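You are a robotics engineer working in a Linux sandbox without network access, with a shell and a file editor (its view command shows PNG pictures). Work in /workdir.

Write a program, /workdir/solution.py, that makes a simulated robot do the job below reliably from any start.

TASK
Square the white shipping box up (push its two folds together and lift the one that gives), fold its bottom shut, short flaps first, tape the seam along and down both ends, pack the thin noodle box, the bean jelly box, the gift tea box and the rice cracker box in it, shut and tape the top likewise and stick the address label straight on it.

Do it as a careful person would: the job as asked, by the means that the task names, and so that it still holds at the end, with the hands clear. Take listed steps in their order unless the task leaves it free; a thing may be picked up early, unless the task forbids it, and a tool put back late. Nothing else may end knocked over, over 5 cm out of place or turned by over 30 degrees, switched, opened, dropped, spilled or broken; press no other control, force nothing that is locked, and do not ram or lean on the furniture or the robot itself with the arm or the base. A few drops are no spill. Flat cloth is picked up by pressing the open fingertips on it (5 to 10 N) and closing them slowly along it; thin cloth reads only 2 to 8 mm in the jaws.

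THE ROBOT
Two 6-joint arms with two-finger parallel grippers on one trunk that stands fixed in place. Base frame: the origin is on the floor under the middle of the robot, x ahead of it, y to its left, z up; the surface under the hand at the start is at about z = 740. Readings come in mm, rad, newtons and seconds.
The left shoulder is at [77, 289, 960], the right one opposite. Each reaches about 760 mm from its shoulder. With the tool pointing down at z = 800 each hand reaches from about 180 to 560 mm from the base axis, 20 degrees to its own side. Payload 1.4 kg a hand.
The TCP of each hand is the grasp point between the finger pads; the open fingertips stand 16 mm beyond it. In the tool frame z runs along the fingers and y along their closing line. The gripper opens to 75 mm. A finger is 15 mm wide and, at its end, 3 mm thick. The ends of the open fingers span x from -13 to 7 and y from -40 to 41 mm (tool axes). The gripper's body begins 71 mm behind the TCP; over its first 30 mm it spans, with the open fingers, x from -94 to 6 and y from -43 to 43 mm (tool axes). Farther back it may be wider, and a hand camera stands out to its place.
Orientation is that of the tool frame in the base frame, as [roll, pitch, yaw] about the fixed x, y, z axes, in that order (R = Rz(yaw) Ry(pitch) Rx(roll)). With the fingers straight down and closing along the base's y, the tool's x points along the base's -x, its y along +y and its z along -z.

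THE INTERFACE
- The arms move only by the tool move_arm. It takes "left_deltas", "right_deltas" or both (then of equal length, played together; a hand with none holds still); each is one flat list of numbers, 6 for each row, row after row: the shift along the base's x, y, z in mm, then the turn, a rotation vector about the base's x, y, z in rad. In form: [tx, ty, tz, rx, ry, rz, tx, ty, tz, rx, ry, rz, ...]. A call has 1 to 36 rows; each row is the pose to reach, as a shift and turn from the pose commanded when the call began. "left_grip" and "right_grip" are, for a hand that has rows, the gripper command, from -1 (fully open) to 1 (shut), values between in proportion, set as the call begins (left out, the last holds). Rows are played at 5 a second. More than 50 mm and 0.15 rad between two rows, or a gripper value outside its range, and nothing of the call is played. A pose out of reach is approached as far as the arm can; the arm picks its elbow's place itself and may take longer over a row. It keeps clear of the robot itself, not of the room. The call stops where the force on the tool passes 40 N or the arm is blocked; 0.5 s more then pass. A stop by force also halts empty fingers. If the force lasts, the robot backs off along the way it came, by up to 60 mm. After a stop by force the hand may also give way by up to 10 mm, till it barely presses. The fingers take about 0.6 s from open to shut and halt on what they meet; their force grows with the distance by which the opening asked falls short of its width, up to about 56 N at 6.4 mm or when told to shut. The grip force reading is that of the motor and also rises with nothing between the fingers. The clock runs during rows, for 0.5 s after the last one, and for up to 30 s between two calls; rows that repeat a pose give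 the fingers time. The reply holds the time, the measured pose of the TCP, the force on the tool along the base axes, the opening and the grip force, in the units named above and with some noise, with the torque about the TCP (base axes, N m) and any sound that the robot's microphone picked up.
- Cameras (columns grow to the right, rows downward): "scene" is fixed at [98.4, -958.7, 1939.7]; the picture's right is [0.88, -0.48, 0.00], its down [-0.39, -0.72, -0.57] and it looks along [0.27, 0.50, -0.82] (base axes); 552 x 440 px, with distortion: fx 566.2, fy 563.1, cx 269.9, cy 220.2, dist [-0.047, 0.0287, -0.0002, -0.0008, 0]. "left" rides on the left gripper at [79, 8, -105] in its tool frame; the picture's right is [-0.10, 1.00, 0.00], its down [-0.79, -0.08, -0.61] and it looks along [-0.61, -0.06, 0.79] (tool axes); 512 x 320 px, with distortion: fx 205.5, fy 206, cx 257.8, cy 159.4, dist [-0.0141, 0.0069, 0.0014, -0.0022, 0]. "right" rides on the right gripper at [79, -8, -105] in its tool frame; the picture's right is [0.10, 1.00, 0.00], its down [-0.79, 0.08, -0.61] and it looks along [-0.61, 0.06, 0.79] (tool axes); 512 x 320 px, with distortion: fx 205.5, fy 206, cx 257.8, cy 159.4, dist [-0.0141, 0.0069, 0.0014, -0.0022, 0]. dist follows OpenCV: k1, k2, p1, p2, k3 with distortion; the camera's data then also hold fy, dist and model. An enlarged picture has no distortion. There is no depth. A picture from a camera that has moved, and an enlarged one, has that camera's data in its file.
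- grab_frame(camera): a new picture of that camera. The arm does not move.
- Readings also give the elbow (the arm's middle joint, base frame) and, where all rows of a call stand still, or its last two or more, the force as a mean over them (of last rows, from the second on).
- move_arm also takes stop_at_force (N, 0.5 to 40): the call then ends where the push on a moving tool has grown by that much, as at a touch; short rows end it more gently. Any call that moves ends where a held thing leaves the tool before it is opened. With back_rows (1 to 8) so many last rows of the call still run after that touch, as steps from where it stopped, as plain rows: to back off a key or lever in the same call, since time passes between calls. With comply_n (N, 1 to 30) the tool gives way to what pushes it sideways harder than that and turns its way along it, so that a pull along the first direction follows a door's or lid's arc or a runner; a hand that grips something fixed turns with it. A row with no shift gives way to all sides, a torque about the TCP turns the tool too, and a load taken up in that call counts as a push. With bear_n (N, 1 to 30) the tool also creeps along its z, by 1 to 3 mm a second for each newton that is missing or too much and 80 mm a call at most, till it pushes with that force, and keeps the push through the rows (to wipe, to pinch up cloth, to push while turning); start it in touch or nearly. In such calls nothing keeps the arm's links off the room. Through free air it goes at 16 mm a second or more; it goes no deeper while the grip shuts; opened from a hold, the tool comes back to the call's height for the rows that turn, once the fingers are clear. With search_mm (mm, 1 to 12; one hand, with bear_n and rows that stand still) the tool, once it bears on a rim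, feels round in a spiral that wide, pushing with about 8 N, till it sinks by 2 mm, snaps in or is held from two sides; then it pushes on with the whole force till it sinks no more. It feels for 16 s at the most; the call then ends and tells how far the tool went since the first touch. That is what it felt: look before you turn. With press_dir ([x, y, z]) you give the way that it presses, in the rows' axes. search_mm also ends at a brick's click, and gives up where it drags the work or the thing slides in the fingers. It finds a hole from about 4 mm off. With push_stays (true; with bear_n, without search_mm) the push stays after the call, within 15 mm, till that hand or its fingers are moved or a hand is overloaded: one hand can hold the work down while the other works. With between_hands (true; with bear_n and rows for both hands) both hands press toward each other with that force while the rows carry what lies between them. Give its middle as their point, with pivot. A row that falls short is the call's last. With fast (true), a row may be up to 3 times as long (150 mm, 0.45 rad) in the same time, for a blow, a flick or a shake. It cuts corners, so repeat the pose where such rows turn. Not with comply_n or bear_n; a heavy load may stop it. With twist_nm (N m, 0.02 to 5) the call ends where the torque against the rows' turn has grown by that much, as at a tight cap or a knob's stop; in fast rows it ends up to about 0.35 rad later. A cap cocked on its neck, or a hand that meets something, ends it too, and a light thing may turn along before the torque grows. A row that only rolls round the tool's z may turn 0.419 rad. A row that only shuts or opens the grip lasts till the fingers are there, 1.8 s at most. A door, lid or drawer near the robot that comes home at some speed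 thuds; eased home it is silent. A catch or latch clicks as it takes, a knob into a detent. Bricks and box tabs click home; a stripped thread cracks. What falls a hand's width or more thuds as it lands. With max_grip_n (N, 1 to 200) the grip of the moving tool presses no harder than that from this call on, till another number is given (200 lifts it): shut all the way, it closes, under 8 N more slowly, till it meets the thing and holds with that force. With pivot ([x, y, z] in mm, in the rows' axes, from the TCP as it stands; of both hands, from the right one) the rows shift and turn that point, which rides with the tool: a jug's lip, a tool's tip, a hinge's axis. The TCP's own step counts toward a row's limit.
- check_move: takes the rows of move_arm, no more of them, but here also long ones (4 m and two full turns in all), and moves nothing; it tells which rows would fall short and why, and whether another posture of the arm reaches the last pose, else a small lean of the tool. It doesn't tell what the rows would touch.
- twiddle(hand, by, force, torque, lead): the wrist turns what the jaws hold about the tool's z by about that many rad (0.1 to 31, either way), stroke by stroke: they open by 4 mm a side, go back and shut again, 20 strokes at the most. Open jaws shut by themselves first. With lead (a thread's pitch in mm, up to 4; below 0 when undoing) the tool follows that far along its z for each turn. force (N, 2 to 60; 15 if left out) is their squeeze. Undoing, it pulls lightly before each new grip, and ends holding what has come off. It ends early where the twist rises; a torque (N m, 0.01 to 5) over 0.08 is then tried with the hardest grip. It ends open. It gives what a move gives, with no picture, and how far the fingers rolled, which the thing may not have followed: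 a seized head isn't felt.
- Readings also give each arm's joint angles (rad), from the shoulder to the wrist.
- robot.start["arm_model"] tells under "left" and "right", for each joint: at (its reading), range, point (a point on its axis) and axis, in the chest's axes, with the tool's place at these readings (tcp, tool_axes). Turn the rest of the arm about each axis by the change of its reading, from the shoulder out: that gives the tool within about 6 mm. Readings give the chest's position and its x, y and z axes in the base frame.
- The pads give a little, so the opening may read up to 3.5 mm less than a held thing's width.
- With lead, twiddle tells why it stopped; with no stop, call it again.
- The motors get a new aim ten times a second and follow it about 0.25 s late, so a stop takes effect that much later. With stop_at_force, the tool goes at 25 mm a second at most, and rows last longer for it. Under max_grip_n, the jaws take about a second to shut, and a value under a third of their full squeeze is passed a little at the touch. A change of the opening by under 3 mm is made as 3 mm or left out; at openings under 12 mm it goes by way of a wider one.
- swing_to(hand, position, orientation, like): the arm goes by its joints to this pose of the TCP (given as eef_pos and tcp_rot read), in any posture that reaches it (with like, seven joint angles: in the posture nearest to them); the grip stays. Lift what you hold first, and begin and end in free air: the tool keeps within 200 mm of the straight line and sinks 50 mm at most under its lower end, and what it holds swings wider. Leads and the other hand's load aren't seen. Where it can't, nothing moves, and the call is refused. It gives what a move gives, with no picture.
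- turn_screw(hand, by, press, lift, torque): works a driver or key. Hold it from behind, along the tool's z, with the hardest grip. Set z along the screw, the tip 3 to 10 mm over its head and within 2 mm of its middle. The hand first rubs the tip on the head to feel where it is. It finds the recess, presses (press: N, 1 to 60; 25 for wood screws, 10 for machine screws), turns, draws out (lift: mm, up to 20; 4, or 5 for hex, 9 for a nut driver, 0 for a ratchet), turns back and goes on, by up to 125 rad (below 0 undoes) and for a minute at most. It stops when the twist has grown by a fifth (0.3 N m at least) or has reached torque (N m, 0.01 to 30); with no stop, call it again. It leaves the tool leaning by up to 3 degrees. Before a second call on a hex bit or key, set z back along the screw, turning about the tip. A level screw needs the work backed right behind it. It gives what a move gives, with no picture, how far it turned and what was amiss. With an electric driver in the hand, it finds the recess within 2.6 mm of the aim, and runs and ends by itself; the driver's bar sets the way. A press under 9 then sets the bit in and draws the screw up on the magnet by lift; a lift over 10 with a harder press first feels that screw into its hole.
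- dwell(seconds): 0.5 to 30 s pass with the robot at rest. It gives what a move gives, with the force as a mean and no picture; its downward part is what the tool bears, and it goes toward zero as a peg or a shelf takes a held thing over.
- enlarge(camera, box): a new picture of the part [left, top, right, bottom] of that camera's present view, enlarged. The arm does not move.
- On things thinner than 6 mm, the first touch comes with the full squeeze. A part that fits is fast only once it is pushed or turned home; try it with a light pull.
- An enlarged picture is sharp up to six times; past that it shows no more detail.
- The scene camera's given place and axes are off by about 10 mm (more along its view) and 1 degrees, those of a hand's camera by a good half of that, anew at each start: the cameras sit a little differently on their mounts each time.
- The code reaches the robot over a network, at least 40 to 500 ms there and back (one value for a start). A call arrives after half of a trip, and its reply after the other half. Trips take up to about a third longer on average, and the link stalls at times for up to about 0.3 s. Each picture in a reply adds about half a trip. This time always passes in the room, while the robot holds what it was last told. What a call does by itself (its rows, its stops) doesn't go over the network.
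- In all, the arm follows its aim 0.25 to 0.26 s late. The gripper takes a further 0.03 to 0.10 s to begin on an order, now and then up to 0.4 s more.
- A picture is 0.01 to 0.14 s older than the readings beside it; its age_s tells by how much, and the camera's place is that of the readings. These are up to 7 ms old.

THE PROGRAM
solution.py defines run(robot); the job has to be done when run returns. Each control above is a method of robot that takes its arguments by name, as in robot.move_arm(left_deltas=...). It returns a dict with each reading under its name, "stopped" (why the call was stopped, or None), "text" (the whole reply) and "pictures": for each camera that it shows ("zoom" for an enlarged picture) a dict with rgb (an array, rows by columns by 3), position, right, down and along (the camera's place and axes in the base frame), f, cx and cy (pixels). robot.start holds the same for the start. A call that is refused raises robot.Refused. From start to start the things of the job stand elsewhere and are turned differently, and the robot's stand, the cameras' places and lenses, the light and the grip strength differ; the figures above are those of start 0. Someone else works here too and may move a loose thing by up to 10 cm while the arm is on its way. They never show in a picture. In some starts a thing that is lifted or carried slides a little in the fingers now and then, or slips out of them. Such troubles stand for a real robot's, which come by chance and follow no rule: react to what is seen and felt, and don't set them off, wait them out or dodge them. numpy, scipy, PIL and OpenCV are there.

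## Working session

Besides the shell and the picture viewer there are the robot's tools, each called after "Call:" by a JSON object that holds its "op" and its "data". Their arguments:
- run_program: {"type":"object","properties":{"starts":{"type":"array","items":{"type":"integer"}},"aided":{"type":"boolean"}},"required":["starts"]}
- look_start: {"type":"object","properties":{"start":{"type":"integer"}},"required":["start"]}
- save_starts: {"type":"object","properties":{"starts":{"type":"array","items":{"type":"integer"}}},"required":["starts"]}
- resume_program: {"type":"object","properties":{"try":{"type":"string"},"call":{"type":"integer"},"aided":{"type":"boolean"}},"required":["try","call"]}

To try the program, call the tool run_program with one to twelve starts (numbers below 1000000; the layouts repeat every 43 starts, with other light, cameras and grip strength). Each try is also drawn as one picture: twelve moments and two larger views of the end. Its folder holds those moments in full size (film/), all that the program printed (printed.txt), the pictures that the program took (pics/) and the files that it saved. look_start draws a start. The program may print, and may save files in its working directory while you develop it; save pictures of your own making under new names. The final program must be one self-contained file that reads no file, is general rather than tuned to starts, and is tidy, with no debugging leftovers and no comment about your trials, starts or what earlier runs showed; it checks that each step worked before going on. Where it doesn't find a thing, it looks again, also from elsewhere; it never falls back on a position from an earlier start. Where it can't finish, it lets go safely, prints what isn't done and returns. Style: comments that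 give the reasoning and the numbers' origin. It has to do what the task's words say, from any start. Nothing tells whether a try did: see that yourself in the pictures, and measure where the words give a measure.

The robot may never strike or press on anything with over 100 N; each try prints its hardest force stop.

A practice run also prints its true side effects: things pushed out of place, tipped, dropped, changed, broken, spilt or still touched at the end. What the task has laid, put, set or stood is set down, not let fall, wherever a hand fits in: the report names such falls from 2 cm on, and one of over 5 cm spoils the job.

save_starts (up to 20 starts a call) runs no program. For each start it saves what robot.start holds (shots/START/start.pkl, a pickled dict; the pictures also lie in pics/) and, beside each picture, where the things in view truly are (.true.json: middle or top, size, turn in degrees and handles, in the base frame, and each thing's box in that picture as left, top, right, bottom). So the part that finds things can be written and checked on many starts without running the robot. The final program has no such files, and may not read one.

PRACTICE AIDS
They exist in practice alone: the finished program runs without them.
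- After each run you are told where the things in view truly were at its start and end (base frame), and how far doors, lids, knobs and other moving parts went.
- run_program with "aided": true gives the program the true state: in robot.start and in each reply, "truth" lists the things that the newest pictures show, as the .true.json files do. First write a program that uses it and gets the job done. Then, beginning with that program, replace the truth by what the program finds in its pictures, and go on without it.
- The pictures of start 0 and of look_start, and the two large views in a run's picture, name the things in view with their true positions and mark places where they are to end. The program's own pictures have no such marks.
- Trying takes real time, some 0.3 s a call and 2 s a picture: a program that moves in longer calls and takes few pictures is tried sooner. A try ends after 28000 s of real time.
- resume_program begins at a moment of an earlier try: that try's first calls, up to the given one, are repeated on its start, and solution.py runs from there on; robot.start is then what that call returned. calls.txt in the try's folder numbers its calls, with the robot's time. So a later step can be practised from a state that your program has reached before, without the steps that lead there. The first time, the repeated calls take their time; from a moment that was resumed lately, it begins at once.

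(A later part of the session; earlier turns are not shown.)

View /workdir/v/a.png

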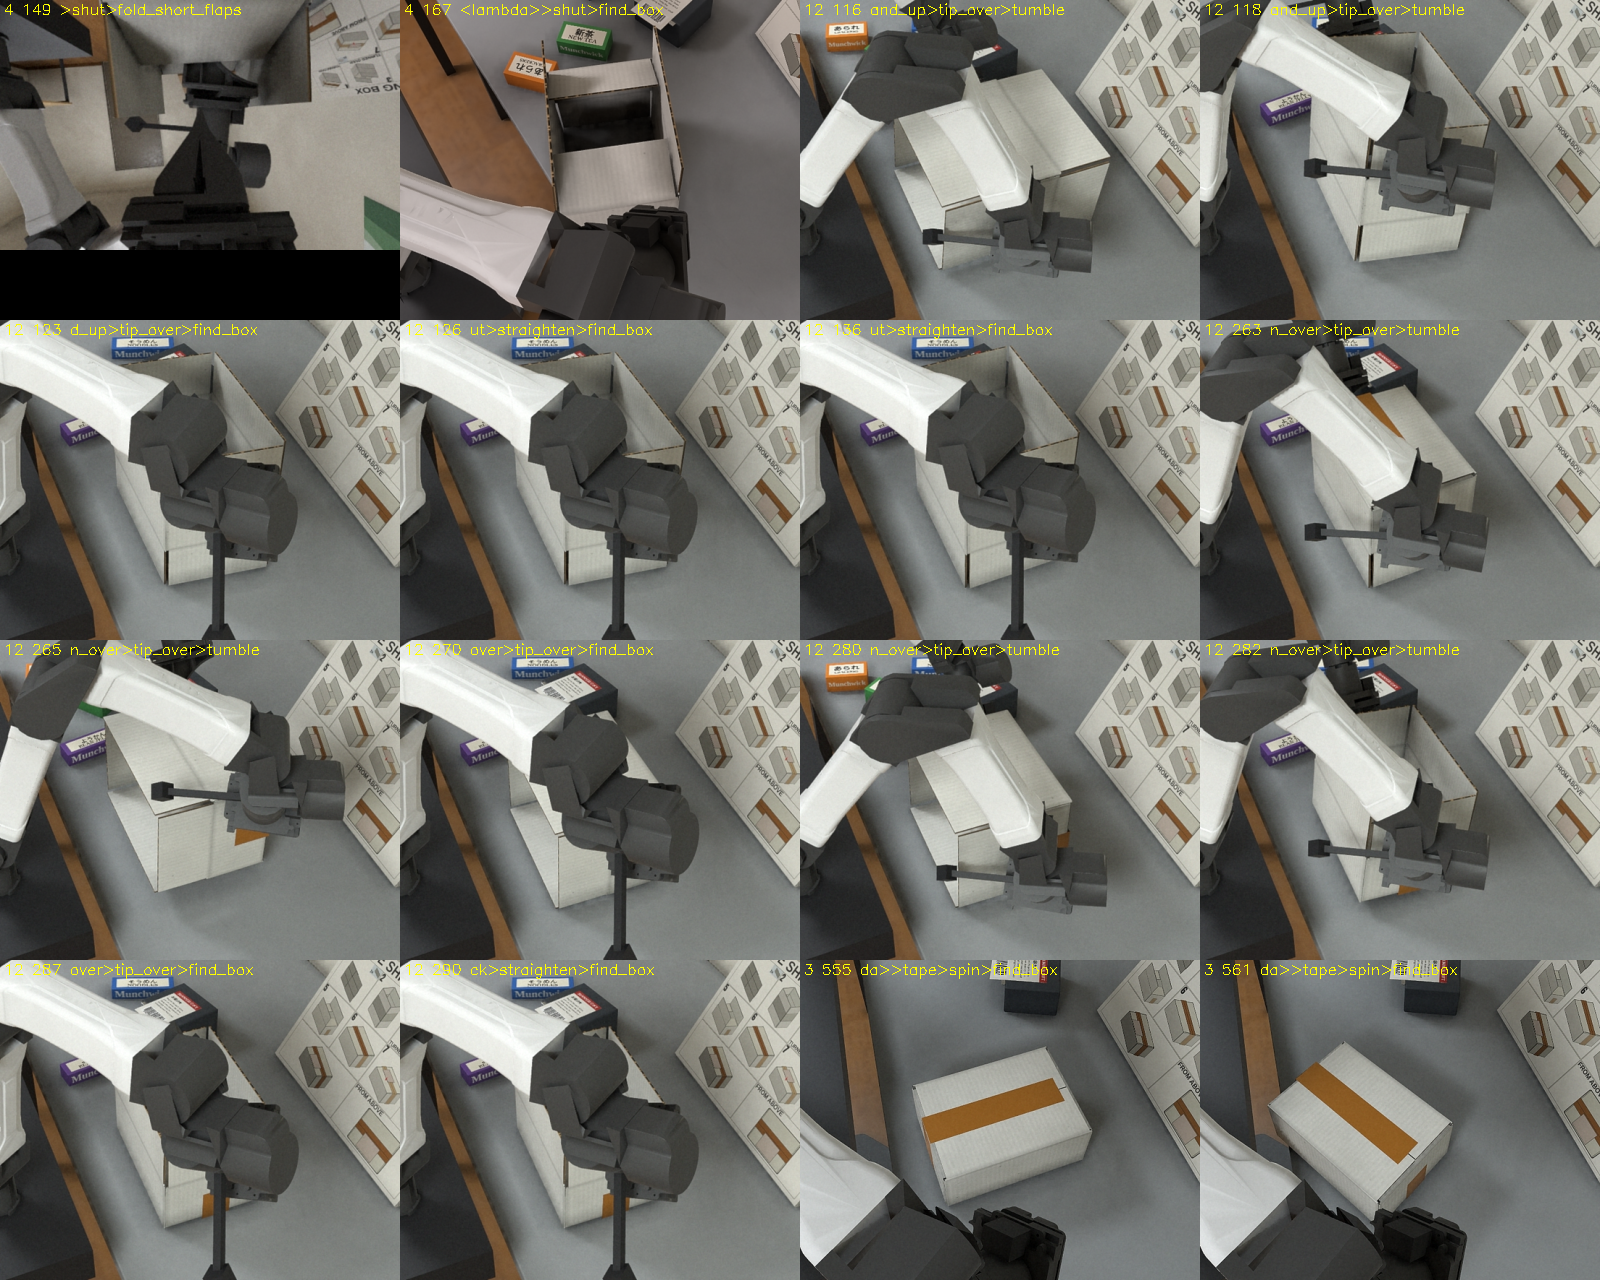

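```bash
cd /workdir; ls; wc -l src/*.py
```

```text
__pycache__
cal0.pkl
cal1.pkl
cal7.pkl
calib.py
calib2.py
calib3.py
col.py
core_old.py
core_v1.py
d.sh
design.py
design2.py
dev.py
dev2.py
dry.py
dry2.py
dv.py
ed.py
edge.py
gr2.py
gun.py
gunreach.py
job.py
job2.py
kin.py
label_try.py
layouts.py
lg.sh
mkcal.py
mont.py
off.py
ofl.py
pack.py
pick.py
pics
r.sh
reach.py
rect.py
runs
shots
shut.py
solution.py
src
st.py
start0
surv.py
t1.py
t2.py
t3.py
t4.py
t5.py
t6.py
top.py
v
  371 src/core.py
  338 src/steps1.py
  243 src/steps2.py
  238 src/steps3.py
  151 src/survey.py
  346 src/vision.py
 1687 total
```

```bash
cd /workdir; cat src/core.py
```

```text
import numpy as np
import cv2
from scipy.ndimage import gaussian_filter, map_coordinates
from scipy.optimize import least_squares
from scipy.spatial.transform import Rotation

HANDS = ('left', 'right')
X, Y, Z = np.eye(3)
TABLE = 740.0
TIP = 16.0                      # the fingertips stand this far beyond the TCP


class Trouble(Exception):
    """A step did not work and cannot be mended."""


def vec(*a):
    return np.array(a, float)


def unit(v):
    v = np.asarray(v, float)
    return v / np.linalg.norm(v)


def cross(a, b):
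    return np.array([a[1] * b[2] - a[2] * b[1], a[2] * b[0] - a[0] * b[2], a[0] * b[1] - a[1] * b[0]])


def sind(a):
    return np.sin(np.radians(a))


def cosd(a):
    return np.cos(np.radians(a))


def wrap(a, period=360.0):
    return (a + period / 2) % period - period / 2


def heading(v):
    return float(np.degrees(np.arctan2(v[1], v[0])))


def rot(axis, angle):
    """Rotation matrix about a unit axis, angle in rad."""
    x, y, z = axis
    c, s = np.cos(angle), np.sin(angle)
    k = 1 - c
    return np.array([[c + x * x * k, x * y * k - z * s, x * z * k + y * s],
                     [y * x * k + z * s, c + y * y * k, y * z * k - x * s],
                     [z * x * k - y * s, z * y * k + x * s, c + z * z * k]])


def turn(axis, degrees):
    return rot(axis, np.radians(degrees))


def expm(v):
    n = np.linalg.norm(v)
    return np.eye(3) if n < 1e-12 else rot(np.asarray(v) / n, n)


def logm(R):
    v = vec(R[2, 1] - R[1, 2], R[0, 2] - R[2, 0], R[1, 0] - R[0, 1]) / 2
    s, c = np.linalg.norm(v), (np.trace(R) - 1) / 2
    if c < -0.9:
        return Rotation.from_matrix(R).as_rotvec()
    return v if s < 1e-9 else v * np.arctan2(s, c) / s


def tool(z, x=None, y=None):
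    """Tool orientation with the fingers along z and its x (or y) as near to the given one as can be."""
    z = unit(z)
    x = cross(y, z) if x is None else np.asarray(x, float)
    x = unit(x - z * (x @ z))
    return np.c_[x, cross(z, x), z]


def by_tip(p, R):
    """TCP pose that puts the fingertips at p."""
    return np.asarray(p, float) - TIP * R[:, 2], R


def between(a, b, s):
    return a[0] + (b[0] - a[0]) * s, expm(s * logm(b[1] @ a[1].T)) @ a[1]


def beads(a, b, radius, step=12):
    """Balls (x, y, z, radius) in a row from a to b."""
    n = max(1, int(np.linalg.norm(np.subtract(b, a)) / step))
    return [(*p, radius) for p in np.linspace(a, b, n + 1)]


# ---------------------------------------------------------------- the arms

# The hand as balls in tool axes, measured in pictures of it: one finger with its pad at y = 0, and the rest.
FINGER = np.array([ball for z, back, thick in ((14, -5, 3), (5, -13, 6), (-8, -22, 11), (-22, -33, 15), (-36, -50, 20),
                                               (-50, -93, 25), (-62, -93, 25))
                   for y in {1.5, thick - 1.5} for ball in beads((back, y, z), (4, y, z), 1.5)])
PALM = np.array([ball for y in (-33, -11, 11, 33) for ball in beads((-88, y, -76), (-2, y, -76), 9)])
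MOTOR = np.array(beads((-44, 0, -105), (-44, 0, -172), 29))
STALK = np.array(beads((-10, 0, -120), (75, 0, -120), 5) + [(84, 0, -120, 17)])
WRIST = vec(-44, 0, -166)                               # where the last two joints' axes meet


def hand_parts(pose, gap):
    finger = FINGER + [0, gap / 2, 0, 0]
    return [np.c_[pose[0] + part[:, :3] @ pose[1].T, part[:, 3]] for part in (finger, finger * [1, -1, 1, 1], PALM, MOTOR, STALK)]


class Arm:
    """Kinematics of one arm: as the motors read it, and as it truly stands."""
    JOINTS = [0, 1, 3, 4, 5, 6]                         # the third reading is a fixed dummy
    MASS = (1.24, 0.85, 0.46, 0.35, 0.7)                # kg, upper arm to gripper: rough, they only scale the sag
    SAG = np.radians([0, 0.045, 0.03, 0.42, 0.7, 0])    # rad per N m of gravity, measured with the hand cameras

    STIFF = vec(80, 80, 80, 12, 12, 12)                 # N m per rad by which a joint lags its command

    def __init__(self, model, chest):
        self.at = np.array(model['at'])[self.JOINTS]
        self.range = np.array(model['range'])[self.JOINTS]
        self.range[2, 0] = 0.36                         # the elbow, 1 mm short of the full stretch
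        self.point = np.array(model['point'])[self.JOINTS] + chest
        self.axis = np.array([unit(a) for a in np.array(model['axis'])[self.JOINTS]])
        self.tcp = np.array(model['tcp']) + chest
        self.axes = Rotation.from_matrix(np.array(model['tool_axes']).T).as_matrix()
        self.base = self.point[0]
        # Joint zeros (6, rad), tilt (2, rad) and shift (3, mm) of the foot, shift (3, mm) and turn (3, rad) of the camera.
        self.error = np.zeros(17)
        self.load = (0.0, np.zeros(3))                  # weight (N) and centre (tool axes) of what the hand holds
        self.works_at = TIP * Z                         # the point (tool axes) with which the hand pushes

    def chain(self, q):
        """TCP, tool axes, and each joint's point and axis for these joint angles."""
        R, t, points, axes = np.eye(3), np.zeros(3), [], []
        for p, a, d in zip(self.point, self.axis, q - self.at):
            points.append(R @ p + t)
            axes.append(R @ a)
            step = rot(a, d)
            t = t + R @ (p - step @ p)
            R = R @ step
        return R @ self.tcp + t, R @ self.axes, np.array(points), np.array(axes)

    def sag(self, q):
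        p, R, points, axes = self.chain(q)
        centres = np.vstack([(points[1:5] + points[2:6]) / 2, p + R @ vec(-40, 0, -100)])
        out = np.zeros(6)
        for i in range(1, 5):
            moment = (centres[i - 1:] - points[i]).T @ self.MASS[i - 1:]
            moment += (p + R @ self.load[1] - points[i]) * self.load[0] / 9.81
            out[i] = self.SAG[i] * (axes[i] @ cross(moment, -Z)) * 9.81e-3
        return out

    def command(self, q, push):
        """The pose to command so that the soft joints stand at q while they bear the load and push with this force."""
        p, R, points, axes = self.chain(q)
        torque = (np.cross(axes, p + R @ self.works_at - points) @ push
                  + np.cross(axes, p + R @ self.load[1] - points) @ Z * self.load[0]) / 1000
        return self.chain(np.clip(q + torque / self.STIFF, self.range[:, 0] + 0.004, self.range[:, 1] - 0.004))[:2]

    def foot(self, error):
        R = expm(vec(error[6], error[7], 0))
        return self.base - R @ self.base + error[8:11], R

    def true_pose(self, q, error=None, sag=None):
        error = self.error if error is None else error
        p, R = self.chain(q + error[:6] + (self.sag(q) if sag is None else sag))[:2]
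        t, F = self.foot(error)
        return F @ p + t, F @ R

    def parts(self, q, gap):
        """The hand's parts, the wrist, the forearm and the upper arm as they truly stand, each as balls."""
        p, R, points, axes = self.chain(q + self.error[:6] + self.sag(q))
        wrist = p + R @ WRIST
        out = axes[4] * np.sign(axes[4] @ (points[4] - wrist))
        links = [beads(wrist + 25 * out, wrist + 52 * out, 32) + beads(wrist + 45 * out, points[3], 35),
                 beads(points[3], points[2], 38, 25), beads(points[2], points[1], 42, 25)]
        t, F = self.foot(self.error)
        return [np.c_[part[:, :3] @ F.T + t, part[:, 3]] for part in hand_parts((p, R), gap) + [np.array(k) for k in links]]

    def off_plate(self, q, gap):
        """How far the hand and the forearm stay from the plate that carries the arms."""
        x, y, z, radius = np.vstack(self.parts(q, gap)[:7]).T
        return (np.maximum.reduce([x - 170, np.abs(y) - 440, z - 890]) - radius).min()

    def solve(self, pose, q, steps=40):
        """Joint angles for a pose as the motors would read it, and by how much they miss it (mm)."""
        q = np.array(q, float)
        for _ in range(steps):
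            p, R, points, axes = self.chain(q)
            miss = np.r_[pose[0] - p, 200 * logm(pose[1] @ R.T)]        # a rad counts as 200 mm, the hand's length
            if miss @ miss < 0.01:
                break
            J = np.vstack([np.cross(axes, p - points).T, 200 * axes.T])
            step = np.linalg.solve(J.T @ J + 30 * np.eye(6), J.T @ miss)
            if q[2] + step[2] < self.range[2, 0]:                       # stretched out: the other joints do their best
                J[:, 2] = 0
                step = np.linalg.solve(J.T @ J + 30 * np.eye(6), J.T @ miss)
                step[2] = self.range[2, 0] - q[2]
            step *= min(1.0, 0.5 / np.abs(step).max())
            new = np.clip(q + step, self.range[:, 0] - 0.3, self.range[:, 1] + 0.3)
            if np.abs(new - q).max() < 1e-4:
                break
            q = new
        return q, float(np.linalg.norm(miss))

    def readings_for(self, pose, q):
        """Joint readings at which the tool truly has this pose, and the room left (rad; below 0: out of reach)."""
        t, F = self.foot(self.error)
        true, miss = self.solve((F.T @ (pose[0] - t), F.T @ pose[1]), q + self.error[:6])
        q = true - self.error[:6] - self.sag(true)
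        room = min((q - self.range[:, 0]).min(), (self.range[:, 1] - q).min())
        return q, room if miss < 1 else min(room, -miss / 200)

    def posture(self, pose):
        """As readings_for, starting from an elbow-up posture that faces the pose."""
        wrist = pose[0] + pose[1] @ WRIST
        swing = np.radians(heading(wrist - self.base)) * self.axis[0, 2]
        return self.readings_for(pose, vec(swing, 0.5, 1.3, 0.7, 1.57, 0))


class Robot:
    """Moves the hands in true coordinates, and keeps track of what they were told."""

    def __init__(self, robot):
        self.robot = robot
        self.now = dict(robot.start)
        self.arm = {h: Arm(robot.start['arm_model'][h], np.array(robot.start['chest position'])) for h in HANDS}
        self.aim = {h: self.joints(h) for h in HANDS}            # commanded joint angles
        self.told = {h: self.read_pose(h) for h in HANDS}        # commanded pose, in the motors' terms
        self.push = {h: np.zeros(3) for h in HANDS}              # commanded push

    def call(self, name, **args):
        reply = getattr(self.robot, name)(**args)
        self.now.update(reply)
        return reply

    def joints(self, h):
        return np.array(self.now[h + '_joint angles'])[Arm.JOINTS]

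    def read_pose(self, h):
        return np.array(self.now[h + '_eef_pos']), Rotation.from_euler('xyz', self.now[h + '_tcp_rot']).as_matrix()

    def pose(self, h):
        """Where the TCP truly is."""
        return self.arm[h].true_pose(self.joints(h))

    def goal(self, h):
        """Where the TCP would truly be if it followed its command."""
        return self.arm[h].true_pose(self.aim[h])

    def tip(self, h):
        p, R = self.pose(h)
        return p + TIP * R[:, 2]

    def gap(self, h):
        return self.now[h + '_finger_gap']

    def force(self, h):
        return np.array(self.now[h + '_ft_force'])

    def play(self, tracks, grip=None, **options):
        """Plays rows of (joint readings, push)."""
        poses = {h: [self.told[h]] for h in tracks}
        for k in range(max(len(t) for t in tracks.values())):
            step = {h: (poses[h][-1], self.arm[h].command(*t[min(k, len(t) - 1)])) for h, t in tracks.items()}
            parts = 1 + int(max(max(np.linalg.norm(a[0] - b[0]) / 48, np.linalg.norm(logm(a[1] @ b[1].T)) / 0.145)
                                for a, b in step.values()))         # a row may be 50 mm and 0.15 rad long
            for h, (a, b) in step.items():
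                poses[h] += [between(a, b, (i + 1) / parts) for i in range(parts)]
        for first in range(1, len(next(iter(poses.values()))), 36):
            args = dict(options)
            for h in poses:
                p0, R0 = self.told[h]
                rows = poses[h][first:first + 36]
                args[h + '_deltas'] = [float(x) for p, R in rows for x in np.r_[p - p0, logm(R @ R0.T)]]
                self.told[h] = rows[-1]
                if grip and h in grip and first == 1:
                    args[h + '_grip'] = float(grip[h])
            reply = self.call('move_arm', **args)
            short = [line for line in reply['text'].split('\n') if 'out of reach' in line]
            if reply['stopped'] or short:
                for h in poses:
                    self.aim[h], self.push[h], self.told[h] = self.joints(h), np.zeros(3), self.read_pose(h)
                raise Trouble(reply['stopped'] or short[0])
        for h, t in tracks.items():
            self.aim[h], self.push[h] = t[-1]

    def reach(self, h, pose, q):
        q, room = self.arm[h].readings_for(pose, q)
        if room < -0.06:
            raise Trouble(f'the {h} hand cannot reach {np.round(pose[0])} ({room:.2f}, {np.round(q, 2).tolist()})')
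        return np.clip(q, self.arm[h].range[:, 0] + 0.004, self.arm[h].range[:, 1] - 0.004)

    def room(self, h, poses, gap=0.0):
        """The least room (rad) that the joints have along these poses; 50 mm to the robot's plate count as a rad."""
        arm, q, least = self.arm[h], None, 1.0
        for pose in poses:
            q, room = arm.posture(pose) if q is None else arm.readings_for(pose, q)
            least = min(least, room, arm.off_plate(q, gap) / 50)
            if least < -0.3:
                break
        return least

    def choose(self, h, way, options, enough=0.15):
        """The first of the options for which the poses way(*option) are well in reach, else the one nearest to it."""
        best = None
        for option in options:
            room = self.room(h, way(*option))
            if room >= enough:
                return option
            if best is None or room > best[0]:
                best = room, option
        return best[1]

    def move(self, left=None, right=None, speed=150, spin=0.6, hold=0, grip=None, **options):
        """Straight lines through poses (place, axes and, if given, a push in N), both hands in step.

        speed is in mm/s and spin in rad/s; a push changes by 12 N a second at most."""
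        ways = {h: w if isinstance(w, list) else [w] for h, w in zip(HANDS, (left, right)) if w is not None}
        legs = max(len(w) for w in ways.values())
        for h, w in ways.items():
            w = [(*pose, np.zeros(3))[:3] for pose in w]
            ways[h] = [(*self.goal(h), self.push[h])] + w + [w[-1]] * (legs - len(w))
        tracks = {h: [(self.aim[h], self.push[h])] for h in ways}
        for k in range(legs):
            time = max(max(np.linalg.norm(w[k + 1][0] - w[k][0]) / speed + np.linalg.norm(w[k + 1][2] - w[k][2]) / 12,
                           np.linalg.norm(logm(w[k + 1][1] @ w[k][1].T)) / spin) for w in ways.values())
            n = max(1, int(np.ceil(time * 5 - 0.05)))               # five rows a second
            for h, w in ways.items():
                for s in np.arange(1, n + 1) / n:
                    q = self.reach(h, between(w[k], w[k + 1], s), tracks[h][-1][0])
                    tracks[h].append((q, w[k][2] + (w[k + 1][2] - w[k][2]) * s))
        self.play({h: t[1:] + t[-1:] * hold for h, t in tracks.items()}, grip, **options)

    def swing(self, left=None, right=None, speed=220, spin=0.7, hold=0, grip=None):
        """Goes to a pose, or to joint angles, by the joints, which gets round the wrist's limits."""
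        tracks = {}
        for h, pose in zip(HANDS, (left, right)):
            if pose is None:
                continue
            arm, start, n = self.arm[h], self.aim[h], 4
            end, room = arm.posture(pose) if isinstance(pose, tuple) else (pose, 0)
            if room < 0:
                raise Trouble(f'the {h} hand cannot reach {np.round(pose[0])} ({room:.2f}, {np.round(end, 2).tolist()})')
            while True:
                rows = [arm.chain(start + (end - start) * i / n)[:2] for i in range(n + 1)]
                load = 5 * max(max(np.linalg.norm(a[0] - b[0]) / speed, np.linalg.norm(logm(a[1] @ b[1].T)) / spin)
                               for a, b in zip(rows, rows[1:]))
                if load <= 1:
                    break
                n = int(n * load) + 1
            tracks[h] = [(start + (end - start) * min(1, (i + 1) / n), np.zeros(3)) for i in range(n + hold)]
        self.play(tracks, grip)

    def settle(self, left=None, right=None, within=1.2, tries=3):
        """In free air: makes up for the joints' friction, which leaves the tool some mm short of its command."""
        want = {h: self.reach(h, p, self.aim[h]) for h, p in zip(HANDS, (left, right)) if p is not None}
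        for _ in range(tries):
            miss = {h: np.linalg.norm(self.arm[h].true_pose(q)[0] - self.pose(h)[0]) for h, q in want.items()}
            if max(miss.values()) > 22:                             # far more than friction and a load explain
                raise Trouble('something is in the way of a hand')
            tracks = {h: [(self.aim[h] + np.clip(q - self.joints(h), -0.03, 0.03), np.zeros(3))] for h, q in want.items() if miss[h] > within}
            if not tracks:
                break
            self.play(tracks)

    def grip(self, h, value, rows=4, **options):
        self.play({h: [(self.aim[h], self.push[h])] * rows}, {h: value}, **options)
```

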